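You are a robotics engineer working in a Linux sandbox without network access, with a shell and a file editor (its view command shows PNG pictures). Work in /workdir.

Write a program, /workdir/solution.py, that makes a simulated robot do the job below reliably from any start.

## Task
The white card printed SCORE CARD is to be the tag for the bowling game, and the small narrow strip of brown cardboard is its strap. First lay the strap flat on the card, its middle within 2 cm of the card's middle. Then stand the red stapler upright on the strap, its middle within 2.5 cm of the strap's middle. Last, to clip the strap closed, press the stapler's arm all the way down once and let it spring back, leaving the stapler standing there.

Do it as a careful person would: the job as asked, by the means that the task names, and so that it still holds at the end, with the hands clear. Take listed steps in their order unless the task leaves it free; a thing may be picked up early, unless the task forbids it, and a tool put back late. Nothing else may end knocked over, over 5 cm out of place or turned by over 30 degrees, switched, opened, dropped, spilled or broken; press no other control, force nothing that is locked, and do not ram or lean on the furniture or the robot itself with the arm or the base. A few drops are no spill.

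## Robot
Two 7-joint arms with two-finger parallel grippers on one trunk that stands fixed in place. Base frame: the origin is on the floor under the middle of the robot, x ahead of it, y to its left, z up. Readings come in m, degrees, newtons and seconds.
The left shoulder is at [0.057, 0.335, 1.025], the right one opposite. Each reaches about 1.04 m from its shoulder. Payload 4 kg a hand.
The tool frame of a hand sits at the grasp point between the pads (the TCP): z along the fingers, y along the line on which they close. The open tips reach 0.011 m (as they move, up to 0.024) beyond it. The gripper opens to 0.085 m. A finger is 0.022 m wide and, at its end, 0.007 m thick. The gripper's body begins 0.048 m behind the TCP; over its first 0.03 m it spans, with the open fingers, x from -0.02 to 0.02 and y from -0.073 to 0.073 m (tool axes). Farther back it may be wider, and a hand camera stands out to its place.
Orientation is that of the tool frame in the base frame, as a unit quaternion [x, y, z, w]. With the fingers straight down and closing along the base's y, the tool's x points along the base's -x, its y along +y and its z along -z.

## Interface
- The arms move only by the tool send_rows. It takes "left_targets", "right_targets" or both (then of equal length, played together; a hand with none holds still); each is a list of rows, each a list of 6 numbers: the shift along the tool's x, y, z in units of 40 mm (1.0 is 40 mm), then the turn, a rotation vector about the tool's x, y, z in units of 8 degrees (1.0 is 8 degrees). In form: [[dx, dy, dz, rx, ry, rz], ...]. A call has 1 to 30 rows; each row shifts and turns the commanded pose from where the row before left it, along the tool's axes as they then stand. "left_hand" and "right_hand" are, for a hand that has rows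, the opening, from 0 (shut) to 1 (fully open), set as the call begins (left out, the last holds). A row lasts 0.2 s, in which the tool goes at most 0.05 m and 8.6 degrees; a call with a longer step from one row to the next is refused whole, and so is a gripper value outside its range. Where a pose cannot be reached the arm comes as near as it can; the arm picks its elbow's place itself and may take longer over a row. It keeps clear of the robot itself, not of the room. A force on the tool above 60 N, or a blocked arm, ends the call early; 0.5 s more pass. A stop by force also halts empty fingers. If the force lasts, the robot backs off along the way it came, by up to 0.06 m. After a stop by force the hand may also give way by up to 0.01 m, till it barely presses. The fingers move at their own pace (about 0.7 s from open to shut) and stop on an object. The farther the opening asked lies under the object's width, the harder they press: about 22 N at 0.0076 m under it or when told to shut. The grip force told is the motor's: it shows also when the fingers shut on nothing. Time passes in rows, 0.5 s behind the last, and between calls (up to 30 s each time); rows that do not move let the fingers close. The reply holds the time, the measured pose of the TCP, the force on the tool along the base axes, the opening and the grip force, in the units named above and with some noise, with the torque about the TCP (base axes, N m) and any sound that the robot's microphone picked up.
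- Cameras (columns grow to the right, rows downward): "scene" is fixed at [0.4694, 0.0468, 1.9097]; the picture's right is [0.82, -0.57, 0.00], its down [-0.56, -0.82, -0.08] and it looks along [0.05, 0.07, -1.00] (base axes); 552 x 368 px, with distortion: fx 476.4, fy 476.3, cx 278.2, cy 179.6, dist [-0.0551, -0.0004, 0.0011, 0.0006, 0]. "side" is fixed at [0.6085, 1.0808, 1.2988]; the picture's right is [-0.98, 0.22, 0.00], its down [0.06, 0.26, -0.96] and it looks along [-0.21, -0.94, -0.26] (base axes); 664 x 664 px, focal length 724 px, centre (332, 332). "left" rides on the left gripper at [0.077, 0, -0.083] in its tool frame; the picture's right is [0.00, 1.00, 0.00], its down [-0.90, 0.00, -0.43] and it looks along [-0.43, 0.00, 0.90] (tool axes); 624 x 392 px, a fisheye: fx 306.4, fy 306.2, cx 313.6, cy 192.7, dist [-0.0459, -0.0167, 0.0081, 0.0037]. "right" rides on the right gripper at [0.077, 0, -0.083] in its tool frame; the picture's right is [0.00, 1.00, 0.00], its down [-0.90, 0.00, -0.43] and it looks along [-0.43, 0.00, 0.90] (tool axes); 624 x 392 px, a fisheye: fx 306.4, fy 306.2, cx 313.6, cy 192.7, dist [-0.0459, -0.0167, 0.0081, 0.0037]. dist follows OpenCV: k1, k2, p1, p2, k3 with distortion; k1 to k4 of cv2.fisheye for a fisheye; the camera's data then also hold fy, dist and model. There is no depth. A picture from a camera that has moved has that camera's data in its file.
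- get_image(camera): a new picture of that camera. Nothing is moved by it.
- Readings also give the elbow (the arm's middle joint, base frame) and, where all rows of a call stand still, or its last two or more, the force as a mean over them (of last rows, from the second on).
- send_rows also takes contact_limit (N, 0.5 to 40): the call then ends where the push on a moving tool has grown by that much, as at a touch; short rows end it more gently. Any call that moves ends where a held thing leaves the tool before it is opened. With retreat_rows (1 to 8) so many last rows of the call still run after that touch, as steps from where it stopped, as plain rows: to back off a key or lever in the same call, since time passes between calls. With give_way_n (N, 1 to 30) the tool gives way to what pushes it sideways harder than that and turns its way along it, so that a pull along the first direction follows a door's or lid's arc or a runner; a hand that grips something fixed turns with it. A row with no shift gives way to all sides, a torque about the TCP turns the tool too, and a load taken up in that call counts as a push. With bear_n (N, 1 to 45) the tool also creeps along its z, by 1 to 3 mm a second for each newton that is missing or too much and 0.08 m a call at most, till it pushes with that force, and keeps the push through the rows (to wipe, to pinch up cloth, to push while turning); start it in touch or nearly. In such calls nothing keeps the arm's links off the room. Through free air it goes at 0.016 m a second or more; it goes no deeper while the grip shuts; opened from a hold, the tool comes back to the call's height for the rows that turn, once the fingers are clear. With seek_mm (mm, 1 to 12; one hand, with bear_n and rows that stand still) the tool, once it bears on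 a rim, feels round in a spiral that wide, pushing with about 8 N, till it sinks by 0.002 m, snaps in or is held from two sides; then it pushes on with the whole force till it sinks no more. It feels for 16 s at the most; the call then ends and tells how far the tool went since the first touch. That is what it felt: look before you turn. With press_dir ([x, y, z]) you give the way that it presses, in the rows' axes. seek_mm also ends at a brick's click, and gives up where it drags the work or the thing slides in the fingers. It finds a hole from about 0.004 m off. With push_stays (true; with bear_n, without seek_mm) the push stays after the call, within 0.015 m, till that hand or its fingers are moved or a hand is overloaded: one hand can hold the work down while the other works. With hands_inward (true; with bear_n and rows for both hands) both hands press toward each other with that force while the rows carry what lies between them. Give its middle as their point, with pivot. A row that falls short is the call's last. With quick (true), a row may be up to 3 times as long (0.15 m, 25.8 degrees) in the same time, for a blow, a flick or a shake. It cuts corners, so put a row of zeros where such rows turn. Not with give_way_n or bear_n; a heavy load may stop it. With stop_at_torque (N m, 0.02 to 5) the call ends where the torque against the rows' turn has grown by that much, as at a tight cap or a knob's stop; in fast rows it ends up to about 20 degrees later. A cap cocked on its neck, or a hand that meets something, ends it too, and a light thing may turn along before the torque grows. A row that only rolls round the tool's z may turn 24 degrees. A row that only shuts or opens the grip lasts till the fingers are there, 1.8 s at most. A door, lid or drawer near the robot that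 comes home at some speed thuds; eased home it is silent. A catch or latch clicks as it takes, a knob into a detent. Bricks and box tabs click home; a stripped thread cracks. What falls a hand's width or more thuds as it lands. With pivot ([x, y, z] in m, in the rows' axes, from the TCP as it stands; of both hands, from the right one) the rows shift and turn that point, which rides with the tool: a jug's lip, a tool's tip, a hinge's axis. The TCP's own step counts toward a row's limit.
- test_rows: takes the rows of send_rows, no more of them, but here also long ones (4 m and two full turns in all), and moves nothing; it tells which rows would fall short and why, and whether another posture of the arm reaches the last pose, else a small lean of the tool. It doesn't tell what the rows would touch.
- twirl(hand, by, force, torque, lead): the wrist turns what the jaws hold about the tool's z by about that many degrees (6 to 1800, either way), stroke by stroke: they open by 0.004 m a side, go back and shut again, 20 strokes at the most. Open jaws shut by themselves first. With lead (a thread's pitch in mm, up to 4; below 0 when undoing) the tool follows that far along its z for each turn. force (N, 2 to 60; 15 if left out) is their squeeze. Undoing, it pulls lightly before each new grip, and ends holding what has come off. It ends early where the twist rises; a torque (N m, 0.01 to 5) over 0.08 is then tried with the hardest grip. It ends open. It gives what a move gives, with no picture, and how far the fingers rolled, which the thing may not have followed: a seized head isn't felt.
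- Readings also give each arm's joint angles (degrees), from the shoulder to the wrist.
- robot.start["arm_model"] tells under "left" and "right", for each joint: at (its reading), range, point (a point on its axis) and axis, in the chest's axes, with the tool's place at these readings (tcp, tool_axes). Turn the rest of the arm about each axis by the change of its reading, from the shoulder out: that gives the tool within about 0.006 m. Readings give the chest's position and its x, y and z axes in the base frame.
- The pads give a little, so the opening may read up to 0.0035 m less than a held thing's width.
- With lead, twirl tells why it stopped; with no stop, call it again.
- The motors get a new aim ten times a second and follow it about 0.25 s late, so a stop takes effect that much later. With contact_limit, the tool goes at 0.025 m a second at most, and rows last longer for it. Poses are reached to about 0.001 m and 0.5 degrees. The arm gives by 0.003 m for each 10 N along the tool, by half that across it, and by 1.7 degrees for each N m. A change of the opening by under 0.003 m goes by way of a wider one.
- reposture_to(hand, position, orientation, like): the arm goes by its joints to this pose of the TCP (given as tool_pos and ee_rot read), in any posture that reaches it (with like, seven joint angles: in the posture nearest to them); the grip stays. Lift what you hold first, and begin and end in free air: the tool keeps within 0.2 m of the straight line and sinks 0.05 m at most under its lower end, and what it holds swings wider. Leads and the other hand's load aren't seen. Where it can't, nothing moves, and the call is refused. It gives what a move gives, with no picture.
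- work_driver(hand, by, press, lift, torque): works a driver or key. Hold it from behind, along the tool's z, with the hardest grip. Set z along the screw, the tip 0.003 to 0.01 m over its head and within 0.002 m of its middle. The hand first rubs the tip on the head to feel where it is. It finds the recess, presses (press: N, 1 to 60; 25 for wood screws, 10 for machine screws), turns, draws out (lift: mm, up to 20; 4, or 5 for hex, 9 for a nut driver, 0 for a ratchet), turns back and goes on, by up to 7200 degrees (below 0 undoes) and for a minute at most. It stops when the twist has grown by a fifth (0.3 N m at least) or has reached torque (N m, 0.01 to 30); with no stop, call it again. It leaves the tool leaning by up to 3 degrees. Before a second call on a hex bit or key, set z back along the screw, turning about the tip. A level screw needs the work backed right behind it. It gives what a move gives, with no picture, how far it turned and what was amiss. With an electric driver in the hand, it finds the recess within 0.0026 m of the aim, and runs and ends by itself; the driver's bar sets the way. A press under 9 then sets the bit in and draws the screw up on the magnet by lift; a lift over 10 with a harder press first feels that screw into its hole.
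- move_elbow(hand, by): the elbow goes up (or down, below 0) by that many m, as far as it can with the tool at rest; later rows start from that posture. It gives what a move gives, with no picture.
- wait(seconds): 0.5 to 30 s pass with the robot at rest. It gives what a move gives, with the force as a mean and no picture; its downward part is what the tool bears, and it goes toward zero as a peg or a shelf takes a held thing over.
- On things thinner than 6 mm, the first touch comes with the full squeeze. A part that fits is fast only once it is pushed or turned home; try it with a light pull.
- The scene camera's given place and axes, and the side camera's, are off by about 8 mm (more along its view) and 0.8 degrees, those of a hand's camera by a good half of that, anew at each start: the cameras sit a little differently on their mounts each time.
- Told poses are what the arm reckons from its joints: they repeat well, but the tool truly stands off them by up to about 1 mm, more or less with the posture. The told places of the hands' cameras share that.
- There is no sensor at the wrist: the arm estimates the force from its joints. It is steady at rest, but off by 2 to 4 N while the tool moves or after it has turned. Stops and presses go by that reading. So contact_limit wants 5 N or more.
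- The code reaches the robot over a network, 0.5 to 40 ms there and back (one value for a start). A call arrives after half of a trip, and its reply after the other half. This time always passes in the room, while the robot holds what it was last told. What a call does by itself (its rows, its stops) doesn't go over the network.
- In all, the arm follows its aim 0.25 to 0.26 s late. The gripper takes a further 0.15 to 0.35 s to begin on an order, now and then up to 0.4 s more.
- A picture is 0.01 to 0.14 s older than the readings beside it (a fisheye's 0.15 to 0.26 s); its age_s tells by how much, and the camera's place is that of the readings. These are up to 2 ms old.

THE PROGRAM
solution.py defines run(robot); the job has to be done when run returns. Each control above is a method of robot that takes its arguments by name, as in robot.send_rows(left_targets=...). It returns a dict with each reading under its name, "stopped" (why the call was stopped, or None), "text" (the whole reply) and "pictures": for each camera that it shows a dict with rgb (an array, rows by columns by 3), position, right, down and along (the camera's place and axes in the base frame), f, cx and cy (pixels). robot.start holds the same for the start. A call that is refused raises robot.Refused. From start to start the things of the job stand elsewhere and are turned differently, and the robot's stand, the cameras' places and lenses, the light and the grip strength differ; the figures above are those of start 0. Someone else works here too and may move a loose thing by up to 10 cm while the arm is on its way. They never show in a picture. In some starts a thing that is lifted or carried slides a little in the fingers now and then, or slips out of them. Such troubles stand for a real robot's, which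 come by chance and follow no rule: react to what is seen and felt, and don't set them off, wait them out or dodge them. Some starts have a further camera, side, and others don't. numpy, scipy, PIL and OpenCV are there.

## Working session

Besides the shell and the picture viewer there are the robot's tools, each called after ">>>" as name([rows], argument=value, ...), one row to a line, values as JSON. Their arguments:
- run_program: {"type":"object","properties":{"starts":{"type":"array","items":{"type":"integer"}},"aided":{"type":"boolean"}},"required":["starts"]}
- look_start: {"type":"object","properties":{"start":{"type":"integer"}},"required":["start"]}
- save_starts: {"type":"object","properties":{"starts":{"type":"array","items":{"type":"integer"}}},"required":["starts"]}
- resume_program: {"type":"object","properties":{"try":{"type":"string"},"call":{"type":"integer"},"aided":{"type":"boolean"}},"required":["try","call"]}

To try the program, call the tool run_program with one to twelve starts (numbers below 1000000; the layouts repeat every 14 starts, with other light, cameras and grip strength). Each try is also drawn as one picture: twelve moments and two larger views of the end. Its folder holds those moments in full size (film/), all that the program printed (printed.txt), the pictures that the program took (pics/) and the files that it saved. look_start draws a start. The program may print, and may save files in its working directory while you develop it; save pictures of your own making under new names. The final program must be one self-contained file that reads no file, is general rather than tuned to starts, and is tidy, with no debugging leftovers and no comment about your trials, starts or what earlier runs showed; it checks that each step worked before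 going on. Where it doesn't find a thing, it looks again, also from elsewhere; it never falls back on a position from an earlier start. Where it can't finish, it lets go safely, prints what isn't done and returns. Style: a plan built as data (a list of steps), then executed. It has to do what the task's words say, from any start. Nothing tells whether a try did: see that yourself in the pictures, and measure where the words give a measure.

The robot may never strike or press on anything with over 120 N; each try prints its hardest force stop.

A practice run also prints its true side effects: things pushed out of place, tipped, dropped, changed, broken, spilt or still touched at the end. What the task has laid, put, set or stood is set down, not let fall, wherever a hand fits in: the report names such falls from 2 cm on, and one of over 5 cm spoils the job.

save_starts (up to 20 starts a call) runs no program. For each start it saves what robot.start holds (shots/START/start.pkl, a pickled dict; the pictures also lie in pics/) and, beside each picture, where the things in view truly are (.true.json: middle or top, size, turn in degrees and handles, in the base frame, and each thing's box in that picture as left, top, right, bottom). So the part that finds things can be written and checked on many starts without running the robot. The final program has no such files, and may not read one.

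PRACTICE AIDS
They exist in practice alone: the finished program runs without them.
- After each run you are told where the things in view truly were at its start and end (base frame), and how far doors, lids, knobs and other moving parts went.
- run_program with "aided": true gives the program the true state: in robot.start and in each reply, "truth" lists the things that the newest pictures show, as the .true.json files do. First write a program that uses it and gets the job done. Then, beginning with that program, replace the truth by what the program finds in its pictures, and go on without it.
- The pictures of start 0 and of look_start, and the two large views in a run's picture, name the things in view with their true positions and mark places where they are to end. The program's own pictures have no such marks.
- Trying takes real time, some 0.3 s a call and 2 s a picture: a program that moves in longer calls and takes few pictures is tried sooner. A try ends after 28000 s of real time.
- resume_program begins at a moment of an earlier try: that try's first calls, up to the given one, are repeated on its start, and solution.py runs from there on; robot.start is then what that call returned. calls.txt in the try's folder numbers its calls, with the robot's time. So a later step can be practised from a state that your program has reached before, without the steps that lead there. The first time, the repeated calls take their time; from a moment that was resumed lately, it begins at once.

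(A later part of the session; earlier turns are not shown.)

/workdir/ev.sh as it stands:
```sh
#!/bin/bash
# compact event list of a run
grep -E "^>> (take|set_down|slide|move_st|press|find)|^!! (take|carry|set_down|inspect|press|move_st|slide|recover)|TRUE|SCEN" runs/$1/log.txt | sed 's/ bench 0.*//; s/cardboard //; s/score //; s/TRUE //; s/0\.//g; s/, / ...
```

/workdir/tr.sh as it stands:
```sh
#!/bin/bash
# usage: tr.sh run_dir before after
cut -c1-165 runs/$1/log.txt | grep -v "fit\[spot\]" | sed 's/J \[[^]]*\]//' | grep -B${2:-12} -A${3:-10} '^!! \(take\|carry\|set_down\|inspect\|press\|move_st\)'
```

>>> run_program(starts=[20,38,40,43,45,46,47,48,30,28,51,69], aided=true)

```text
start 20: the program ran to its end; ended at 269 s after 200 calls; force stops 0; side effects: none; picture: runs/013_start20/film.png
truly, at the start (base frame, m): cardboard strip middle [0.745, 0.181, 0.882], turned -180.0 degrees; cardboard score card middle [0.778, -0.047, 0.882], turned -54.0 degrees; stapler middle [0.656, -0.381, 0.896], turned 180.0 degrees; stapler arm middle [0.655, -0.381, 0.921], turned to -0.0 degrees (shut 0.0, open 9.0); vice jaw middle [0.485, 0.52, 0.95], slid to -0.0 (shut 0.0, open 0.08); vice screw bar middle [0.41, 0.52, 0.926], turned to -0.0 degrees (shut 0.0, open 200.0); cardboard snippet middle [0.667, 0.471, 0.882], turned -40.0 degrees; cardboard snippet middle [0.71, 0.469, 0.882], turned -180.0 degrees
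truly, at the end (base frame, m): cardboard strip middle [0.779, -0.048, 0.885], turned 174.0 degrees; cardboard score card middle [0.777, -0.047, 0.881], turned -54.0 degrees; stapler middle [0.772, -0.046, 0.902], turned 174.0 degrees; stapler arm middle [0.771, -0.046, 0.927], turned to -0.0 degrees (shut 0.0, open 9.0); vice jaw middle [0.485, 0.52, 0.95], slid to -0.0 (shut 0.0, open 0.08); vice screw bar middle [0.41, 0.52, 0.926], turned to -0.0 degrees (shut 0.0, open 200.0); cardboard sign middle [0.6, -0.55, 0.882], turned -90.0 degrees; cardboard template middle [0.622, 0.2, 0.882], turned -90.0 degrees; cardboard snippet middle [0.71, 0.469, 0.882], turned -180.0 degrees; art brush middle [0.6, -0.7, 0.886], turned -90.0 degrees
truly, parts that move: stapler arm turns from 0 (shut) to 9 (open) degrees: -0 at the start, -0 to 9 on the way, -0 at the end; vice jaw slides from 0 (shut) to 80 (open) mm: -0 at the start, -0 to -0 on the way, -0 at the end; vice screw bar turns from 0 (shut) to 200 (open) degrees: -0 at the start, -0 to -0 on the way, -0 at the end; left workbench drawer slides from 0 (shut) to 385 (open) mm: 0 at the start, 0 to 0 on the way, 0 at the end; right workbench drawer slides from 0 (shut) to 385 (open) mm: 0 at the start, 0 to 0 on the way, 0 at the end; timer dial turns from 0 (shut) to 355 (open) degrees: 0 at the start, 0 to 0 on the way, 0 at the end; desk fan speed dial turns from 0 (shut) to 120 (open) degrees: 0 at the start, 0 to 0 on the way, 0 at the end; desk fan vanes turns from 0 (shut) to 180 (open) degrees: 0 at the start, 0 to 0 on the way, 0 at the end
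While trying to lay the strap on the card: the fingers are not shut squarely on the strap
While trying to lay the strap on the card: the strap is no longer where it was
While trying to stand the stapler on the strap: the stapler slid in the fingers
The job is done.

start 38: the program ran to its end; ended at 163 s after 116 calls; force stops 0; side effects: none; picture: runs/013_start38/film.png
truly, at the start (base frame, m): cardboard strip middle [0.721, 0.286, 0.882], turned 180.0 degrees; cardboard score card middle [0.595, 0.041, 0.882], turned -160.0 degrees; stapler middle [0.632, -0.259, 0.896], turned 180.0 degrees; stapler arm middle [0.63, -0.259, 0.921], turned to -0.0 degrees (shut 0.0, open 9.0); vice screw bar middle [0.41, 0.62, 0.926], turned to -0.0 degrees (shut 0.0, open 200.0); vice jaw middle [0.485, 0.62, 0.95], slid to -0.0 (shut 0.0, open 0.08); lid middle [0.77, -0.15, 0.953], turned -90.0 degrees; cardboard snippet middle [0.667, 0.57, 0.882], turned -40.0 degrees; cardboard sign middle [0.6, -0.45, 0.882], turned -90.0 degrees; small enamel tin middle [0.77, -0.15, 0.915], turned -90.0 degrees; cardboard template middle [0.623, 0.3, 0.882], turned -90.0 degrees; cardboard snippet middle [0.689, 0.539, 0.882], turned -110.0 degrees; cardboard snippet middle [0.71, 0.569, 0.882], turned 180.0 degrees
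truly, at the end (base frame, m): cardboard strip middle [0.596, 0.042, 0.885], turned 176.0 degrees; cardboard score card middle [0.596, 0.041, 0.881], turned -160.0 degrees; stapler middle [0.588, 0.041, 0.902], turned 177.0 degrees; stapler arm middle [0.586, 0.041, 0.927], turned to -0.0 degrees (shut 0.0, open 9.0); vice jaw middle [0.485, 0.62, 0.95], slid to -0.0 (shut 0.0, open 0.08); vice screw bar middle [0.41, 0.62, 0.926], turned to -0.0 degrees (shut 0.0, open 200.0); cardboard sign middle [0.6, -0.45, 0.882], turned -90.0 degrees; cardboard template middle [0.623, 0.3, 0.882], turned -90.0 degrees; art brush middle [0.6, -0.6, 0.886], turned -90.0 degrees; cardboard snippet middle [0.667, 0.57, 0.882], turned -40.0 degrees; cardboard snippet middle [0.689, 0.539, 0.882], turned -110.0 degrees; cardboard snippet middle [0.71, 0.569, 0.882], turned 180.0 degrees
truly, parts that move: stapler arm turns from 0 (shut) to 9 (open) degrees: -0 at the start, -0 to 9 on the way, -0 at the end; vice screw bar turns from 0 (shut) to 200 (open) degrees: -0 at the start, -0 to -0 on the way, -0 at the end; vice jaw slides from 0 (shut) to 80 (open) mm: -0 at the start, -0 to -0 on the way, -0 at the end; left workbench drawer slides from 0 (shut) to 385 (open) mm: 0 at the start, 0 to 0 on the way, 0 at the end; right workbench drawer slides from 0 (shut) to 385 (open) mm: 0 at the start, 0 to 0 on the way, 0 at the end; desk fan speed dial turns from 0 (shut) to 120 (open) degrees: 0 at the start, 0 to 0 on the way, 0 at the end; desk fan vanes turns from 0 (shut) to 180 (open) degrees: 0 at the start, 0 to 0 on the way, 0 at the end; timer dial turns from 0 (shut) to 355 (open) degrees: 0 at the start, 0 to 0 on the way, 0 at the end
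The job is done.

start 40: the program ran to its end; ended at 194 s after 148 calls; force stops 0; side effects: none; picture: runs/013_start40/film.png
truly, at the start (base frame, m): cardboard strip middle [0.618, 0.193, 0.882], turned 180.0 degrees; cardboard score card middle [0.594, -0.155, 0.882], turned 90.0 degrees; stapler middle [0.866, 0.04, 0.896], turned 180.0 degrees; stapler arm middle [0.865, 0.04, 0.921], turned to -0.0 degrees (shut 0.0, open 9.0); lid middle [0.77, -0.15, 0.953], turned -90.0 degrees; small enamel tin middle [0.77, -0.15, 0.915], turned -90.0 degrees; cardboard sign middle [0.6, -0.45, 0.882], turned -90.0 degrees
truly, at the end (base frame, m): cardboard strip middle [0.595, -0.155, 0.885], turned 138.0 degrees; cardboard score card middle [0.594, -0.155, 0.881], turned 90.0 degrees; stapler middle [0.591, -0.151, 0.902], turned 138.0 degrees; stapler arm middle [0.59, -0.15, 0.927], turned to -0.0 degrees (shut 0.0, open 9.0); vice jaw middle [0.485, 0.62, 0.95], slid to -0.0 (shut 0.0, open 0.08); vice screw bar middle [0.41, 0.62, 0.926], turned to -0.0 degrees (shut 0.0, open 200.0); cardboard sign middle [0.6, -0.45, 0.882], turned -90.0 degrees; cardboard template middle [0.623, 0.3, 0.882], turned -90.0 degrees; art brush middle [0.6, -0.6, 0.886], turned -90.0 degrees; cardboard snippet middle [0.667, 0.57, 0.882], turned -40.0 degrees; cardboard snippet middle [0.689, 0.539, 0.882], turned -110.0 degrees; cardboard snippet middle [0.71, 0.569, 0.882], turned 180.0 degrees
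truly, parts that move: stapler arm turns from 0 (shut) to 9 (open) degrees: -0 at the start, -0 to 9 on the way, -0 at the end; vice jaw slides from 0 (shut) to 80 (open) mm: -0 at the start, -0 to -0 on the way, -0 at the end; vice screw bar turns from 0 (shut) to 200 (open) degrees: -0 at the start, -0 to -0 on the way, -0 at the end; right workbench drawer slides from 0 (shut) to 385 (open) mm: 0 at the start, 0 to 0 on the way, 0 at the end; timer dial turns from 0 (shut) to 355 (open) degrees: 0 at the start, 0 to 0 on the way, 0 at the end; bottom left small parts cabinet drawer slides from 0 (shut) to 125 (open) mm: 0 at the start, 0 to 0 on the way, 0 at the end; desk fan speed dial turns from 0 (shut) to 120 (open) degrees: 0 at the start, 0 to 0 on the way, 0 at the end
While trying to lay the strap on the card: the strap is no longer where it was
The job is done.

start 43: the program ran to its end; ended at 153 s after 111 calls; force stops 0; side effects: none; picture: runs/013_start43/film.png
truly, at the start (base frame, m): cardboard strip middle [0.49, 0.08, 0.882], turned 180.0 degrees; cardboard score card middle [0.706, 0.153, 0.882], turned 148.0 degrees; stapler middle [0.766, -0.057, 0.896], turned 180.0 degrees; stapler arm middle [0.765, -0.057, 0.921], turned to -0.0 degrees (shut 0.0, open 9.0); cardboard template middle [0.573, 0.3, 0.882], turned -90.0 degrees; lid middle [0.72, -0.15, 0.953], turned -90.0 degrees; small enamel tin middle [0.72, -0.15, 0.915], turned -90.0 degrees; cardboard sign middle [0.55, -0.45, 0.882], turned -90.0 degrees; vice jaw middle [0.435, 0.62, 0.95], slid to -0.0 (shut 0.0, open 0.08)
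truly, at the end (base frame, m): cardboard strip middle [0.71, 0.154, 0.885], turned -176.0 degrees; cardboard score card middle [0.706, 0.153, 0.881], turned 148.0 degrees; stapler middle [0.701, 0.153, 0.902], turned -175.0 degrees; stapler arm middle [0.7, 0.153, 0.927], turned to -0.0 degrees (shut 0.0, open 9.0); vice jaw middle [0.435, 0.62, 0.95], slid to -0.0 (shut 0.0, open 0.08); vice screw bar middle [0.36, 0.62, 0.926], turned to -0.0 degrees (shut 0.0, open 200.0); cardboard sign middle [0.55, -0.45, 0.882], turned -90.0 degrees; cardboard template middle [0.573, 0.3, 0.882], turned -90.0 degrees; art brush middle [0.55, -0.6, 0.886], turned -90.0 degrees; cardboard snippet middle [0.617, 0.571, 0.882], turned -40.0 degrees; cardboard snippet middle [0.639, 0.539, 0.882], turned -110.0 degrees; cardboard snippet middle [0.66, 0.569, 0.882], turned 180.0 degrees
truly, parts that move: stapler arm turns from 0 (shut) to 9 (open) degrees: -0 at the start, -0 to 9 on the way, -0 at the end; vice jaw slides from 0 (shut) to 80 (open) mm: -0 at the start, -0 to -0 on the way, -0 at the end; vice screw bar turns from 0 (shut) to 200 (open) degrees: -0 at the start, -0 to -0 on the way, -0 at the end; timer dial turns from 0 (shut) to 355 (open) degrees: 0 at the start, 0 to 0 on the way, 0 at the end; bottom left small parts cabinet drawer slides from 0 (shut) to 125 (open) mm: 0 at the start, 0 to 0 on the way, 0 at the end; bottom middle small parts cabinet drawer slides from 0 (shut) to 125 (open) mm: 0 at the start, 0 to 0 on the way, 0 at the end
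The job is done.

start 45: the program ran to its end; ended at 188 s after 133 calls; force stops 0; side effects: none; picture: runs/013_start45/film.png
truly, at the start (base frame, m): cardboard strip middle [0.473, -0.037, 0.882], turned 180.0 degrees; cardboard score card middle [0.656, -0.031, 0.882], turned -78.0 degrees; stapler middle [0.499, -0.259, 0.896], turned 180.0 degrees; stapler arm middle [0.497, -0.259, 0.921], turned to -0.0 degrees (shut 0.0, open 9.0); cardboard sign middle [0.55, -0.45, 0.882], turned -90.0 degrees; cardboard template middle [0.573, 0.3, 0.882], turned -90.0 degrees; lid middle [0.72, -0.15, 0.953], turned -90.0 degrees; small enamel tin middle [0.72, -0.15, 0.915], turned -90.0 degrees
truly, at the end (base frame, m): cardboard strip middle [0.657, -0.033, 0.885], turned 161.0 degrees; cardboard score card middle [0.657, -0.031, 0.881], turned -78.0 degrees; stapler middle [0.651, -0.029, 0.902], turned 162.0 degrees; stapler arm middle [0.65, -0.028, 0.927], turned to -0.0 degrees (shut 0.0, open 9.0); vice screw bar middle [0.36, 0.62, 0.926], turned to -0.0 degrees (shut 0.0, open 200.0); cardboard sign middle [0.55, -0.45, 0.882], turned -90.0 degrees; cardboard template middle [0.573, 0.3, 0.882], turned -90.0 degrees; art brush middle [0.55, -0.6, 0.886], turned -90.0 degrees; cardboard snippet middle [0.66, 0.569, 0.882], turned 180.0 degrees
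truly, parts that move: stapler arm turns from 0 (shut) to 9 (open) degrees: -0 at the start, -0 to 9 on the way, -0 at the end; vice jaw slides from 0 (shut) to 80 (open) mm: -0 at the start, -0 to -0 on the way, -0 at the end; vice screw bar turns from 0 (shut) to 200 (open) degrees: -0 at the start, -0 to -0 on the way, -0 at the end; timer dial turns from 0 (shut) to 355 (open) degrees: 0 at the start, 0 to 0 on the way, 0 at the end; desk fan speed dial turns from 0 (shut) to 120 (open) degrees: 0 at the start, 0 to 0 on the way, 0 at the end
While trying to lay the strap on the card: the strap is no longer where it was
The job is done.

start 46: the program ran to its end; ended at 159 s after 113 calls; force stops 0; side effects: none; picture: runs/013_start46/film.png
truly, at the start (base frame, m): cardboard strip middle [0.477, -0.032, 0.882], turned 180.0 degrees; cardboard score card middle [0.494, -0.131, 0.882], turned 5.0 degrees; stapler middle [0.617, -0.3, 0.896], turned 180.0 degrees; stapler arm middle [0.615, -0.3, 0.921], turned to -0.0 degrees (shut 0.0, open 9.0); cardboard template middle [0.573, 0.25, 0.882], turned -90.0 degrees; lid middle [0.72, -0.2, 0.953], turned -90.0 degrees; small enamel tin middle [0.72, -0.2, 0.915], turned -90.0 degrees; cardboard sign middle [0.55, -0.5, 0.882], turned -90.0 degrees; ink pad middle [0.91, 0.15, 0.888], turned -90.0 degrees; rubber stamp middle [0.94, 0.01, 0.919], turned -90.0 degrees
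truly, at the end (base frame, m): cardboard strip middle [0.497, -0.131, 0.885], turned -175.0 degrees; cardboard score card middle [0.495, -0.131, 0.881], turned 5.0 degrees; stapler middle [0.49, -0.132, 0.902], turned -174.0 degrees; stapler arm middle [0.489, -0.132, 0.927], turned to -0.0 degrees (shut 0.0, open 9.0); vice jaw middle [0.435, 0.57, 0.95], slid to -0.0 (shut 0.0, open 0.08); vice screw bar middle [0.36, 0.57, 0.926], turned to -0.0 degrees (shut 0.0, open 200.0); cardboard sign middle [0.55, -0.5, 0.882], turned -90.0 degrees; cardboard template middle [0.573, 0.25, 0.882], turned -90.0 degrees; cardboard snippet middle [0.639, 0.489, 0.882], turned -110.0 degrees; art brush middle [0.55, -0.65, 0.886], turned -90.0 degrees; cardboard snippet middle [0.66, 0.519, 0.882], turned 180.0 degrees; lid middle [0.72, -0.2, 0.953], turned -90.0 degrees
truly, parts that move: stapler arm turns from 0 (shut) to 9 (open) degrees: -0 at the start, -0 to 9 on the way, -0 at the end; vice jaw slides from 0 (shut) to 80 (open) mm: -0 at the start, -0 to -0 on the way, -0 at the end; vice screw bar turns from 0 (shut) to 200 (open) degrees: -0 at the start, -0 to -0 on the way, -0 at the end; right workbench drawer slides from 0 (shut) to 385 (open) mm: 0 at the start, 0 to 0 on the way, 0 at the end; timer dial turns from 0 (shut) to 355 (open) degrees: 0 at the start, 0 to 0 on the way, 0 at the end; desk fan speed dial turns from 0 (shut) to 120 (open) degrees: 0 at the start, 0 to 0 on the way, 0 at the end
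The job is done.

start 47: the program ran to its end; ended at 166 s after 117 calls; force stops 0; side effects: none; picture: runs/013_start47/film.png
truly, at the start (base frame, m): cardboard strip middle [0.8, 0.124, 0.882], turned 180.0 degrees; cardboard score card middle [0.614, -0.075, 0.882], turned 141.0 degrees; stapler middle [0.717, -0.324, 0.896], turned 180.0 degrees; stapler arm middle [0.715, -0.324, 0.921], turned to -0.0 degrees (shut 0.0, open 9.0); vice jaw middle [0.535, 0.52, 0.95], slid to -0.0 (shut 0.0, open 0.08); vice screw bar middle [0.46, 0.52, 0.926], turned to -0.0 degrees (shut 0.0, open 200.0); cardboard snippet middle [0.717, 0.47, 0.882], turned -40.0 degrees; cardboard snippet middle [0.739, 0.439, 0.882], turned -110.0 degrees; cardboard snippet middle [0.76, 0.469, 0.882], turned 180.0 degrees
truly, at the end (base frame, m): cardboard strip middle [0.613, -0.075, 0.885], turned 177.0 degrees; cardboard score card middle [0.614, -0.075, 0.881], turned 141.0 degrees; stapler middle [0.607, -0.076, 0.902], turned 177.0 degrees; stapler arm middle [0.605, -0.076, 0.927], turned to -0.0 degrees (shut 0.0, open 9.0); vice screw bar middle [0.46, 0.52, 0.926], turned to -0.0 degrees (shut 0.0, open 200.0); vice jaw middle [0.535, 0.52, 0.95], slid to -0.0 (shut 0.0, open 0.08); cardboard sign middle [0.65, -0.55, 0.882], turned -90.0 degrees; cardboard snippet middle [0.717, 0.47, 0.882], turned -40.0 degrees; cardboard template middle [0.673, 0.2, 0.882], turned -90.0 degrees; cardboard snippet middle [0.739, 0.439, 0.882], turned -110.0 degrees
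truly, parts that move: stapler arm turns from 0 (shut) to 9 (open) degrees: -0 at the start, -0 to 9 on the way, -0 at the end; vice jaw slides from 0 (shut) to 80 (open) mm: -0 at the start, -0 to -0 on the way, -0 at the end; vice screw bar turns from 0 (shut) to 200 (open) degrees: -0 at the start, -0 to -0 on the way, -0 at the end; left workbench drawer slides from 0 (shut) to 385 (open) mm: 0 at the start, 0 to 0 on the way, 0 at the end; right workbench drawer slides from 0 (shut) to 385 (open) mm: 0 at the start, 0 to 0 on the way, 0 at the end; timer dial turns from 0 (shut) to 355 (open) degrees: 0 at the start, 0 to 0 on the way, 0 at the end; desk fan speed dial turns from 0 (shut) to 120 (open) degrees: 0 at the start, 0 to 0 on the way, 0 at the end
The job is done.

start 48: the program ran to its end; ended at 170 s after 123 calls; force stops 0; side effects: none; picture: runs/013_start48/film.png
truly, at the start (base frame, m): cardboard strip middle [0.745, 0.181, 0.882], turned 180.0 degrees; cardboard score card middle [0.778, -0.047, 0.882], turned -54.0 degrees; stapler middle [0.656, -0.381, 0.896], turned 180.0 degrees; stapler arm middle [0.654, -0.381, 0.921], turned to -0.0 degrees (shut 0.0, open 9.0); vice jaw middle [0.485, 0.52, 0.95], slid to -0.0 (shut 0.0, open 0.08); vice screw bar middle [0.41, 0.52, 0.926], turned to -0.0 degrees (shut 0.0, open 200.0); cardboard snippet middle [0.667, 0.47, 0.882], turned -40.0 degrees; cardboard snippet middle [0.689, 0.439, 0.882], turned -110.0 degrees; cardboard snippet middle [0.71, 0.469, 0.882], turned 180.0 degrees; cardboard template middle [0.623, 0.2, 0.882], turned -90.0 degrees; timber strip middle [0.85, 0.52, 0.889], turned -90.0 degrees; cardboard sign middle [0.6, -0.55, 0.882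], turned -90.0 degrees; lid middle [0.77, -0.25, 0.953], turned -90.0 degrees
truly, at the end (base frame, m): cardboard strip middle [0.778, -0.047, 0.885], turned 174.0 degrees; cardboard score card middle [0.778, -0.048, 0.881], turned -54.0 degrees; stapler middle [0.771, -0.046, 0.902], turned 174.0 degrees; stapler arm middle [0.77, -0.046, 0.927], turned to -0.0 degrees (shut 0.0, open 9.0); vice jaw middle [0.485, 0.52, 0.95], slid to -0.0 (shut 0.0, open 0.08); vice screw bar middle [0.41, 0.52, 0.926], turned to -0.0 degrees (shut 0.0, open 200.0); cardboard sign middle [0.6, -0.55, 0.882], turned -90.0 degrees; cardboard template middle [0.623, 0.2, 0.882], turned -90.0 degrees; art brush middle [0.6, -0.7, 0.886], turned -90.0 degrees
truly, parts that move: stapler arm turns from 0 (shut) to 9 (open) degrees: -0 at the start, -0 to 9 on the way, -0 at the end; vice jaw slides from 0 (shut) to 80 (open) mm: -0 at the start, -0 to -0 on the way, -0 at the end; vice screw bar turns from 0 (shut) to 200 (open) degrees: -0 at the start, -0 to -0 on the way, -0 at the end; left workbench drawer slides from 0 (shut) to 385 (open) mm: 0 at the start, 0 to 0 on the way, 0 at the end; right workbench drawer slides from 0 (shut) to 385 (open) mm: 0 at the start, 0 to 0 on the way, 0 at the end; timer dial turns from 0 (shut) to 355 (open) degrees: 0 at the start, 0 to 0 on the way, 0 at the end; bottom left small parts cabinet drawer slides from 0 (shut) to 125 (open) mm: 0 at the start, 0 to 0 on the way, 0 at the end; desk fan speed dial turns from 0 (shut) to 120 (open) degrees: 0 at the start, 0 to 0 on the way, 0 at the end
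The job is done.

start 30: the program ran to its end; ended at 182 s after 133 calls; force stops 0; side effects: none; picture: runs/013_start30/film.png
truly, at the start (base frame, m): cardboard strip middle [0.516, 0.021, 0.882], turned 180.0 degrees; cardboard score card middle [0.778, 0.035, 0.882], turned 162.0 degrees; stapler middle [0.661, 0.111, 0.896], turned 180.0 degrees; stapler arm middle [0.66, 0.111, 0.921], turned to -0.0 degrees (shut 0.0, open 9.0); cardboard template middle [0.623, 0.25, 0.882], turned -90.0 degrees; vice jaw middle [0.485, 0.57, 0.95], slid to -0.0 (shut 0.0, open 0.08); vice screw bar middle [0.41, 0.57, 0.926], turned to -0.0 degrees (shut 0.0, open 200.0)
truly, at the end (base frame, m): cardboard strip middle [0.78, 0.034, 0.885], turned 162.0 degrees; cardboard score card middle [0.778, 0.034, 0.881], turned 162.0 degrees; stapler middle [0.772, 0.036, 0.902], turned 162.0 degrees; stapler arm middle [0.771, 0.036, 0.927], turned to -0.0 degrees (shut 0.0, open 9.0); vice jaw middle [0.485, 0.57, 0.95], slid to -0.0 (shut 0.0, open 0.08); vice screw bar middle [0.41, 0.57, 0.926], turned to -0.0 degrees (shut 0.0, open 200.0); cardboard sign middle [0.6, -0.5, 0.882], turned -90.0 degrees; cardboard template middle [0.623, 0.25, 0.882], turned -90.0 degrees; cardboard snippet middle [0.667, 0.52, 0.882], turned -40.0 degrees; cardboard snippet middle [0.689, 0.489, 0.882], turned -110.0 degrees; art brush middle [0.6, -0.65, 0.886], turned -90.0 degrees; cardboard snippet middle [0.71, 0.519, 0.882], turned 180.0 degrees
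truly, parts that move: stapler arm turns from 0 (shut) to 9 (open) degrees: -0 at the start, -0 to 9 on the way, -0 at the end; vice jaw slides from 0 (shut) to 80 (open) mm: -0 at the start, -0 to -0 on the way, -0 at the end; vice screw bar turns from 0 (shut) to 200 (open) degrees: -0 at the start, -0 to -0 on the way, -0 at the end; left workbench drawer slides from 0 (shut) to 385 (open) mm: 0 at the start, 0 to 0 on the way, 0 at the end; right workbench drawer slides from 0 (shut) to 385 (open) mm: 0 at the start, 0 to 0 on the way, 0 at the end; timer dial turns from 0 (shut) to 355 (open) degrees: 0 at the start, 0 to 0 on the way, 0 at the end
While trying to lay the strap on the card: the strap is no longer where it was
The job is done.

start 28: the program ran to its end; ended at 192 s after 139 calls; force stops 0; side effects: none; picture: runs/013_start28/film.png
truly, at the start (base frame, m): cardboard strip middle [0.709, 0.205, 0.882], turned 180.0 degrees; cardboard score card middle [0.658, -0.01, 0.882], turned 102.0 degrees; stapler middle [0.532, 0.036, 0.896], turned 180.0 degrees; stapler arm middle [0.531, 0.036, 0.921], turned to -0.0 degrees (shut 0.0, open 9.0); cardboard template middle [0.573, 0.2, 0.882], turned -90.0 degrees; lid middle [0.72, -0.25, 0.953], turned -90.0 degrees; vice jaw middle [0.435, 0.52, 0.95], slid to -0.0 (shut 0.0, open 0.08)
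truly, at the end (base frame, m): cardboard strip middle [0.661, -0.02, 0.885], turned 134.0 degrees; cardboard score card middle [0.66, -0.023, 0.881], turned 98.0 degrees; stapler middle [0.661, -0.019, 0.902], turned 134.0 degrees; stapler arm middle [0.66, -0.018, 0.927], turned to -0.0 degrees (shut 0.0, open 9.0); vice jaw middle [0.435, 0.52, 0.95], slid to -0.0 (shut 0.0, open 0.08); vice screw bar middle [0.36, 0.52, 0.926], turned to -0.0 degrees (shut 0.0, open 200.0); cardboard sign middle [0.55, -0.55, 0.882], turned -90.0 degrees; cardboard template middle [0.573, 0.2, 0.882], turned -90.0 degrees; art brush middle [0.55, -0.7, 0.886], turned -90.0 degrees; lid middle [0.72, -0.25, 0.953], turned -90.0 degrees; small enamel tin middle [0.72, -0.25, 0.915], turned -90.0 degrees
truly, parts that move: stapler arm turns from 0 (shut) to 9 (open) degrees: -0 at the start, -0 to 9 on the way, -0 at the end; vice jaw slides from 0 (shut) to 80 (open) mm: -0 at the start, -0 to -0 on the way, -0 at the end; vice screw bar turns from 0 (shut) to 200 (open) degrees: -0 at the start, -0 to -0 on the way, -0 at the end; timer dial turns from 0 (shut) to 355 (open) degrees: 0 at the start, 0 to 0 on the way, 0 at the end
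While trying to stand the stapler on the strap: the stapler slid in the fingers
The job is done.

start 51: the program ran to its end; ended at 155 s after 109 calls; force stops 0; side effects: none; picture: runs/013_start51/film.png
truly, at the start (base frame, m): cardboard strip middle [0.713, 0.017, 0.882], turned 180.0 degrees; cardboard score card middle [0.632, -0.091, 0.882], turned 177.0 degrees; stapler middle [0.784, -0.079, 0.896], turned 180.0 degrees; stapler arm middle [0.783, -0.079, 0.921], turned to -0.0 degrees (shut 0.0, open 9.0); cardboard template middle [0.623, 0.2, 0.882], turned -90.0 degrees; lid middle [0.77, -0.25, 0.953], turned -90.0 degrees; vice jaw middle [0.485, 0.52, 0.95], slid to -0.0 (shut 0.0, open 0.08); small enamel tin middle [0.77, -0.25, 0.915], turned -90.0 degrees; vice screw bar middle [0.41, 0.52, 0.926], turned to -0.0 degrees (shut 0.0, open 200.0)
truly, at the end (base frame, m): cardboard strip middle [0.633, -0.093, 0.885], turned 153.0 degrees; cardboard score card middle [0.632, -0.091, 0.881], turned 177.0 degrees; stapler middle [0.627, -0.09, 0.902], turned 152.0 degrees; stapler arm middle [0.626, -0.09, 0.927], turned to -0.0 degrees (shut 0.0, open 9.0); vice jaw middle [0.485, 0.52, 0.95], slid to -0.0 (shut 0.0, open 0.08); vice screw bar middle [0.41, 0.52, 0.926], turned to -0.0 degrees (shut 0.0, open 200.0); cardboard sign middle [0.6, -0.55, 0.882], turned -90.0 degrees; cardboard snippet middle [0.667, 0.47, 0.882], turned -40.0 degrees; cardboard snippet middle [0.689, 0.439, 0.882], turned -110.0 degrees; cardboard template middle [0.623, 0.2, 0.882], turned -90.0 degrees; cardboard snippet middle [0.71, 0.469, 0.882], turned 180.0 degrees; art brush middle [0.6, -0.7, 0.886], turned -90.0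 degrees
truly, parts that move: stapler arm turns from 0 (shut) to 9 (open) degrees: -0 at the start, -0 to 9 on the way, -0 at the end; vice jaw slides from 0 (shut) to 80 (open) mm: -0 at the start, -0 to -0 on the way, -0 at the end; vice screw bar turns from 0 (shut) to 200 (open) degrees: -0 at the start, -0 to -0 on the way, -0 at the end; timer dial turns from 0 (shut) to 355 (open) degrees: 0 at the start, 0 to 0 on the way, 0 at the end
The job is done.

start 69: the program ran to its end; ended at 220 s after 167 calls; force stops 0; side effects: none; picture: runs/013_start69/film.png
truly, at the start (base frame, m): cardboard strip middle [0.598, 0.171, 0.882], turned 180.0 degrees; cardboard score card middle [0.723, 0.177, 0.882], turned 145.0 degrees; stapler middle [0.759, -0.01, 0.896], turned 180.0 degrees; stapler arm middle [0.758, -0.01, 0.921], turned to -0.0 degrees (shut 0.0, open 9.0); cardboard template middle [0.573, 0.3, 0.882], turned -90.0 degrees; lid middle [0.72, -0.15, 0.953], turned -90.0 degrees
truly, at the end (base frame, m): cardboard strip middle [0.725, 0.176, 0.885], turned 133.0 degrees; cardboard score card middle [0.723, 0.177, 0.881], turned 145.0 degrees; stapler middle [0.72, 0.181, 0.902], turned 133.0 degrees; stapler arm middle [0.719, 0.182, 0.927], turned to -0.0 degrees (shut 0.0, open 9.0); vice jaw middle [0.435, 0.62, 0.95], slid to -0.0 (shut 0.0, open 0.08); vice screw bar middle [0.36, 0.62, 0.926], turned to -0.0 degrees (shut 0.0, open 200.0); cardboard sign middle [0.55, -0.45, 0.882], turned -90.0 degrees; cardboard template middle [0.573, 0.3, 0.882], turned -90.0 degrees; art brush middle [0.55, -0.6, 0.886], turned -90.0 degrees; cardboard snippet middle [0.617, 0.571, 0.882], turned -40.0 degrees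; cardboard snippet middle [0.639, 0.539, 0.882], turned -110.0 degrees; cardboard snippet middle [0.66, 0.569, 0.882], turned 180.0 degrees
truly, parts that move: stapler arm turns from 0 (shut) to 9 (open) degrees: -0 at the start, -0 to 9 on the way, -0 at the end; vice jaw slides from 0 (shut) to 80 (open) mm: -0 at the start, -0 to -0 on the way, -0 at the end; vice screw bar turns from 0 (shut) to 200 (open) degrees: -0 at the start, -0 to -0 on the way, -0 at the end; timer dial turns from 0 (shut) to 355 (open) degrees: 0 at the start, 0 to 0 on the way, 0 at the end
While trying to stand the stapler on the strap: the stapler slid in the fingers
While trying to stand the stapler on the strap: the stapler slid in the fingers
The job is done.
```

```bash
cd /workdir && grep -H "TRUE" runs/01[23]_*/log.txt | grep -v -E "cardboard strip|score card|TRUE stapler|TRUE ARM" | cut -c1-150; for d in runs/013_*; do echo -n "$d: "; grep ROUTE $d/log.txt | sed 's/\.0//g; s/ROUTE//' | tr -d ' ' | tr '\n' ' '; echo; done; ./ev.sh 013_start28; ./ev.sh 013_start20; ./ev.sh 013_start69; ./tr.sh 013_start28 14 8 | cut -c1-170
```

```text
runs/012_start20/log.txt:      TRUE small enamel tin [0.838, -0.076, 0.915] -75.0 0
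runs/013_start43/log.txt:      TRUE small enamel tin [0.72, -0.154, 0.915] -90.0 0
runs/013_start43/log.txt:      TRUE small enamel tin [0.72, -0.156, 0.915] -91.0 0
runs/013_start20: [[746,183,907],[779,-46,907]]0s [[716,205,905],[779,-46,905]]0s [[657,-381,905],[608,-331,905],[617,-121,905],[767,-121,905]]0.1s [[616,-173,905],[697,-121,905],[767,-121,905]]0s [[766,-121,911],[774,-46,911]]0s 
runs/013_start28: [[709,204,905],[657,-11,905]]0s [[532,36,905],[601,-62,905]]0s [[567,-19,905],[602,-69,905]]0s [[602,-69,911],[656,-17,911]]0s 
runs/013_start30: [[552,-41,906],[728,-14,906],[778,36,906]]0s [[662,113,905],[750,-34,905]]0s [[748,-34,911],[772,36,911]]0s 
runs/013_start38: [[721,286,905],[595,41,905]]0s [[633,-259,905],[586,-32,905]]0s [[584,-32,911],[590,41,911]]0s 
runs/013_start40: [[693,199,907],[595,-156,907]]0s [[867,39,905],[797,39,905],[571,-95,905],[641,-95,905]]0.1s [[641,-95,911],[590,-150,911]]0s 
runs/013_start43: [[491,79,907],[707,153,907]]0s [[766,-56,905],[710,78,905]]0s [[709,78,911],[701,154,911]]0s 
runs/013_start45: [[497,36,908],[657,-32,908]]0s [[499,-259,905],[581,-30,905],[651,-30,905]]0s 
runs/013_start46: [[478,-32,907],[494,-130,907]]0s [[617,-301,905],[497,-206,905]]0s [[497,-205,911],[489,-132,911]]0s 
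runs/013_start47: [[801,122,906],[615,-75,906]]0s [[718,-324,904],[648,-324,904],[605,-149,904]]0s [[604,-150,910],[607,-76,910]]0s 
runs/013_start48: [[746,183,908],[779,-49,908]]0s [[657,-380,905],[551,-274,905],[695,-120,905],[765,-120,905]]0.1s [[762,-122,911],[771,-44,911]]0s 
runs/013_start51: [[713,17,906],[634,-21,906],[634,-91,906]]0s [[785,-77,904],[662,-22,904]]0s [[661,-22,910],[627,-90,910]]0s 
runs/013_start69: [[598,169,907],[724,176,907]]0s [[760,-10,905],[667,129,905]]0s [[735,29,905],[667,129,905]]0s [[704,84,905],[667,129,905]]0s [[667,129,911],[720,181,911]]0s 
 strip [709 205 882] 180 0; card [658 -01 882] 102.0 0; stapler [532 036 896] 180 0;>> find_things;>> take strap; strip [709 204 882] -180 1; strip [657 -01 907] 138.0 1;>> set_down strap; strip [657 -01 885] 137.0 0;>> take stapler; stapler [532 037 896] -180 0; strip [662 -02 885] 134.0 0; card [661 -023 881] 98.0 0; stapler [568 -018 898] 155.0 1;!! carry the stapler slid in the fingers; card [66 -023 881] 98.0 0;>> take stapler; card [66 -024 882] 98.0 0; card [66 -023 882] 98.0 0; stapler [603 -069 923] 134.0 1; stapler [657 -017 925] 134.0 5;>> set_down stapler; strip [661 -02 885] 133.0 0; card [66 -024 881] 98.0 0; stapler [661 -019 902] 134.0 0;>> press_stapler; card [66 -023 881] 98.0 0;
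 strip [745 181 882] -180 0; card [778 -047 882] -54.0 0; stapler [656 -381 896] 180 0;>> find_things;>> take strap; strip [745 182 882] -180 0;!! carry the fingers are not shut squarely on the strap; strip [749 153 882] 179.0 0;>> take strap; strip [715 203 882] -180 0;!! take the strap is no longer where it was;>> take strap; strip [715 204 882] 179.0 0; strip [778 -047 907] 174.0 0;>> set_down strap; strip [779 -048 885] 174.0 0;>> take stapler; stapler [613 -174 911] 175.0 1;!! carry the stapler slid in the fingers; stapler [615 -174 896] 175.0 0;>> take stapler; stapler [615 -173 896] 176.0 0; stapler [765 -121 921] 174.0 0; stapler [772 -047 924] 174.0 0;>> set_down stapler; card [777 -047 881] -54.0 0; stapler [773 -046 902] 174.0 0;>> press_stapler; stapler [772 -046 902] 174.0 0;
 strip [598 171 882] 180 0; card [723 177 882] 145.0 0; stapler [759 -01 896] 180 0;>> find_things;>> take strap; strip [598 17 882] -180 0; strip [724 177 906] 134.0 0;>> set_down strap; strip [725 176 885] 133.0 0;>> take stapler; stapler [735 03 896] 167.0 0;!! carry the stapler slid in the fingers;>> take stapler; stapler [703 084 896] 148.0 0;!! carry the stapler slid in the fingers;>> take stapler; stapler [666 13 921] 134.0 0; stapler [72 182 925] 133.0 0;>> set_down stapler; card [723 177 881] 145.0 0; stapler [72 181 902] 133.0 0;>> press_stapler;
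  #71 pic 24 left
      TRUE stapler [0.532, 0.037, 0.896] -180.0 0
    fit[in_hand] stapler 1 [531.8  36.  879.9] yaw 0.0 tilt 0.0 view 0.63 agree 1.00 err [-0.2 -1. ]
>> carry stapler bench 0.8799
ROUTE [[532.0, 36.0, 905.0], [601.0, -62.0, 905.0]] 0.0s
  #72 103.0 send l n=4 c=None [0.5283, 0.0356, 0.929] F [0.8, 0.5, -3.1] w 0.038   
  #73 104.0 send l n=2 c=None [0.5421, 0.0168, 0.9287] F [0.7, 1.6, -1.7] w 0.038   
  #74 105.1 send l n=2 c=None [0.5564, -0.0018, 0.9286] F [2.2, 1.2, -1.6] w 0.038   
  #75 106.8 send l n=2 c=None [0.5706, -0.0205, 0.9292] F [3.4, 1.7, 1.7] w 0.0352   
  #76 pic 25 left
      TRUE cardboard strip [0.662, -0.02, 0.885] 134.0 0
      TRUE cardboard score card [0.661, -0.023, 0.881] 98.0 0
      TRUE stapler [0.568, -0.018, 0.898] 155.0 1
    fit[in_hand] stapler 1 [566.7 -18.8 881.6] yaw -25.4 tilt 0.0 view 0.79 agree 1.00 err [-1.3 -0.8]
!! carry the stapler slid in the fingers
!! stand_stapler the stapler slid in the fingers
>> recover bench 0.8799
  #77 107.6 send l n=1 c=6 [0.5704, -0.0206, 0.9292] F [3.2, 1.0, 1.9] w 0.0352   
  #78 109.9 send l n=1 c=None [0.571, -0.0205, 0.9303] F [0.4, -0.4, -1.2] w 0.0501   
  #79 111.6 send l n=6 c=None [0.5705, -0.0209, 1.0177] F [-0.6, 0.2, -2.6] w 0.0501   
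>> stand_stapler bench 0.8799
PLAN left stapler cost 1.3 grip [-2.8  0.  21.3] yaw 0.0 tilt 172.0 0.055999999999999994 goal [651.5  -6.3 885.9] yaw -42.6 tilt 0.0 gaps  0.0s
PLAN right stapler cost 10.2 grip [-5.2  0.  22.2] yaw -0.0 tilt 165.0 0.055999999999999994 goal [651.5  -6.3 885.9] yaw -42.6 tilt 0.0 gaps  0.0s
```

```bash
cd /workdir && grep -n -B22 -A22 "TRUE small enamel tin \[0.72, -0.154" runs/013_start43/log.txt | sed 's/ J \[.*\]//' | cut -c1-210; grep -n -B3 -A3 "0.156, 0.915" runs/013_start43/log.txt | cut -c1-150; grep -H "gaps \[" runs/013_*/log.txt | sed 's/.*_start//; s/.log.txt:PLAN//; s/grip.*tilt \([0-9.]*\) 0\.0\(..\).*goal.*gaps/ \1 \2/' | awk '{print}' | tr '\n' ';'
```

```text
119-  #56 pic 18 left
120-    fit[spot] stapler 1 [766.7 -57.6 879.9] yaw -0.2 tilt 0.0 view 1.00 agree 1.00 err [ 0.7 -0.6]
121-    fit[spot] stapler 1 [765.1 -57.5 879.9] yaw 178.5 tilt 0.0 view 1.00 agree 0.80 err [-0.9 -0.5]
122-    fit[spot] stapler 1 [827.9 176.8 879.9] yaw -34.8 tilt 0.0 view 1.00 agree 0.03 err [ 61.9 233.8]
123-    fit[spot] stapler 1 [826.5 195.8 879.9] yaw 146.8 tilt 0.0 view 1.00 agree 0.12 err [ 60.5 252.8]
124-  #57 84.7 send l n=5 c=None [0.6428, -0.1144, 1.0325] F [0.4, -2.1, -1.4] w 0.0852  
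125-  #58 pic 19 left
126-  #59 86.9 send l n=8 c=None [0.7493, 0.0782, 1.032] F [1.5, -1.6, -2.0] w 0.0852  
127-  #60 pic 20 left
128-    fit[inspect] stapler 3 [766.4 -58.  881. ] yaw -0.0 tilt 0.0 view 1.00 agree 1.00 err [ 0.4 -1. ]
129-    fit[inspect] stapler 3 [766.5 -57.1 885.6] yaw 178.3 tilt 0.0 view 1.00 agree 0.46 err [ 0.5 -0.1]
130-PLAN left stapler cost 63.6 grip [-10.9   0.   22.8] yaw 0.0 tilt 147.0 0.055999999999999994 goal [703.7 153.1 885.9] yaw 4.5 tilt 0.0 gaps [np.float64(0.6), 30.0] 0.2s
131->> take stapler bench 0.8799
132-  #61 89.6 send l n=9 c=None [0.7551, -0.0577, 1.0185] F [1.1, -0.7, -0.1] w 0.056  
133-  #62 92.1 send l n=10 c=8 [0.755, -0.0575, 0.9756] F [-0.7, -1.6, -1.3] w 0.056  
134-  #63 pic 21 left
135-    fit[approach] stapler 1 [766.2 -57.1 879.9] yaw -0.1 tilt 0.0 view 1.00 agree 1.00 err [ 0.2 -0.1]
136-  #64 93.9 send l n=6 c=8 [0.7554, -0.0564, 0.9531] F [0.4, 0.2, 0.9] w 0.056  
137-  #65 pic 22 left
138-    fit[approach] stapler 1 [766.4 -57.4 879.9] yaw -0.1 tilt 0.0 view 0.92 agree 0.99 err [ 0.4 -0.4]
139-  #66 96.0 send l n=8 c=8 [0.7552, -0.0559, 0.9191] F [0.7, 1.1, 0.7] w 0.056  
140-  #67 pic 23 left
141:      TRUE small enamel tin [0.72, -0.154, 0.915] -90.0 0
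142-    fit[approach] stapler 1 [766.5 -57.3 879.9] yaw -0.2 tilt 0.0 view 0.77 agree 1.00 err [ 0.5 -0.3]
143-  #68 96.8 send l n=1 c=None [0.7553, -0.056, 0.9193] F [0.6, 1.0, 0.1] w 0.056  
144-  #69 100.5 send l n=22 c=6 [0.7546, -0.056, 0.9026] F [0.3, 0.0, 1.6] w 0.056 stopped in row 16 (left hand): the force on the tool changed by as much as was asked; the commanded pose now l 
145-  #70 101.2 send l n=1 c=None [0.7548, -0.0562, 0.9052] F [0.5, -0.4, 0.1] w 0.056  
146-  #71 102.9 send l n=1 c=None [0.7545, -0.056, 0.9055] F [-0.6, -0.5, -0.6] w 0.038  
147-  #72 pic 24 left
148-      TRUE stapler [0.766, -0.056, 0.896] -180.0 0
149-      TRUE small enamel tin [0.72, -0.156, 0.915] -91.0 0
150-    fit[in_hand] stapler 1 [766.  -55.9 879.9] yaw -0.3 tilt 0.0 view 0.72 agree 0.91 err [-0.   0.1]
151->> carry stapler bench 0.8799
152-ROUTE [[766.0, -56.0, 905.0], [710.0, 78.0, 905.0]] 0.0s
153-  #73 104.3 send l n=4 c=None [0.7549, -0.0558, 0.9306] F [1.1, -1.3, -4.6] w 0.038  
154-  #74 105.2 send l n=2 c=None [0.7448, -0.0338, 0.9298] F [1.8, -2.1, -2.1] w 0.038  
155-  #75 106.1 send l n=2 c=None [0.7358, -0.0115, 0.9311] F [-0.7, -1.9, -3.5] w 0.038  
156-  #76 107.0 send l n=2 c=None [0.7268, 0.0108, 0.9309] F [-0.3, -1.2, -2.5] w 0.038  
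157-  #77 107.9 send l n=2 c=None [0.7165, 0.0322, 0.9308] F [-1.2, -1.7, -3.0] w 0.038  
158-  #78 108.8 send l n=2 c=None [0.7081, 0.055, 0.93] F [-0.2, -1.2, -2.2] w 0.038  
159-  #79 109.7 send l n=2 c=None [0.6983, 0.0771, 0.9308] F [-0.5, 0.5, -3.2] w 0.038  
160-  #80 pic 25 left
161-      TRUE stapler [0.709, 0.078, 0.921] -175.0 0
162-    fit[in_hand] stapler 1 [708.8  78.  906.4] yaw 4.9 tilt 0.0 view 0.71 agree 0.97 err [-0.2  0. ]
163-    fit[follow] card 1 [706.1 152.6 882.4] yaw -31.4 tilt 0.0 view 0.47 agree 1.00 err [ 0.1 -0.4]
146-  #71 102.9 send l n=1 c=None [0.7545, -0.056, 0.9055] F [-0.6, -0.5, -0.6] w 0.038 J [40, 57, 11, 51, 13, 47, -43]  
147-  #72 pic 24 left
148-      TRUE stapler [0.766, -0.056, 0.896] -180.0 0
149:      TRUE small enamel tin [0.72, -0.156, 0.915] -91.0 0
150-    fit[in_hand] stapler 1 [766.  -55.9 879.9] yaw -0.3 tilt 0.0 view 0.72 agree 0.91 err [-0.   0.1]
151->> carry stapler bench 0.8799
152-ROUTE [[766.0, -56.0, 905.0], [710.0, 78.0, 905.0]] 0.0s
20 left strap cost 16.2  147.0 41 [30.0, 30.0] 0.3s;20 left strap cost 16.2  147.0 41 [30.0, 30.0] 0.3s;20 left strap cost 16.2  147.0 41 [30.0, 30.0] 0.4s;20 right stapler cost 2.9  153.0 55 [30.0, 30.0] 0.1s;20 right stapler cost 2.7  153.0 55 [30.0, 30.0] 0.0s;28 left strap cost 8.1  172.0 41 [30.0, np.float64(29.0)] 0.5s;28 left stapler cost 2.1  172.0 55 [30.0, 30.0] 0.5s;28 left stapler cost 1.9  172.0 55 [30.0, 30.0] 0.3s;30 left strap cost 16.4  159.0 41 [30.0, np.float64(13.3)] 0.2s;30 left strap cost 17.5  159.0 41 [30.0, np.float64(13.3)] 0.2s;30 left stapler cost 3.3  153.0 55 [30.0, 30.0] 0.4s;38 left strap cost 1.1  172.0 41 [30.0, 30.0] 0.8s;38 right stapler cost 0.9  172.0 55 [30.0, 30.0] 0.2s;40 left strap cost 6.3  165.0 41 [30.0, 30.0] 0.3s;40 left strap cost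 6.2  165.0 41 [30.0, 30.0] 1.1s;40 left stapler cost 8.7  141.0 55 [30.0, 30.0] 0.0s;43 left strap cost 5.9  172.0 41 [30.0, 30.0] 0.4s;43 left stapler cost 63.6  147.0 55 [np.float64(0.6), 30.0] 0.2s;45 left strap cost 10.9  165.0 41 [30.0, 30.0] 0.6s;45 left strap cost 11.1  165.0 41 [30.0, 30.0] 0.3s;45 right stapler cost 1.4  172.0 55 [30.0, 30.0] 0.0s;46 left strap cost 0.3  180.0 41 [30.0, 30.0] 0.3s;46 right stapler cost 0.1  180.0 55 [np.float64(25.3), 30.0] 0.5s;47 left strap cost 2.9  153.0 41 [30.0, 30.0] 0.2s;47 right stapler cost 0.9  172.0 55 [30.0, 30.0] 0.4s;48 left strap cost 16.2  147.0 41 [30.0, 30.0] 0.3s;48 right stapler cost 2.9  153.0 55 [30.0, 30.0] 0.1s;51 left strap cost 3.7  165.0 41 [np.float64(27.7), 30.0] 0.3s;51 right stapler cost 4.7  159.0 55 [30.0, 30.0] 0.4s;69 left strap cost 8.4  172.0 41 [30.0, 30.0] 0.7s;69 left stapler cost 4.1  153.0 55 [np.float64(28.9), 30.0] 0.3s;69 left stapler cost 3.1  159.0 55 [30.0, 30.0] 0.3s;69 left stapler cost 1.2  172.0 55 [30.0, 30.0] 0.2s;
```

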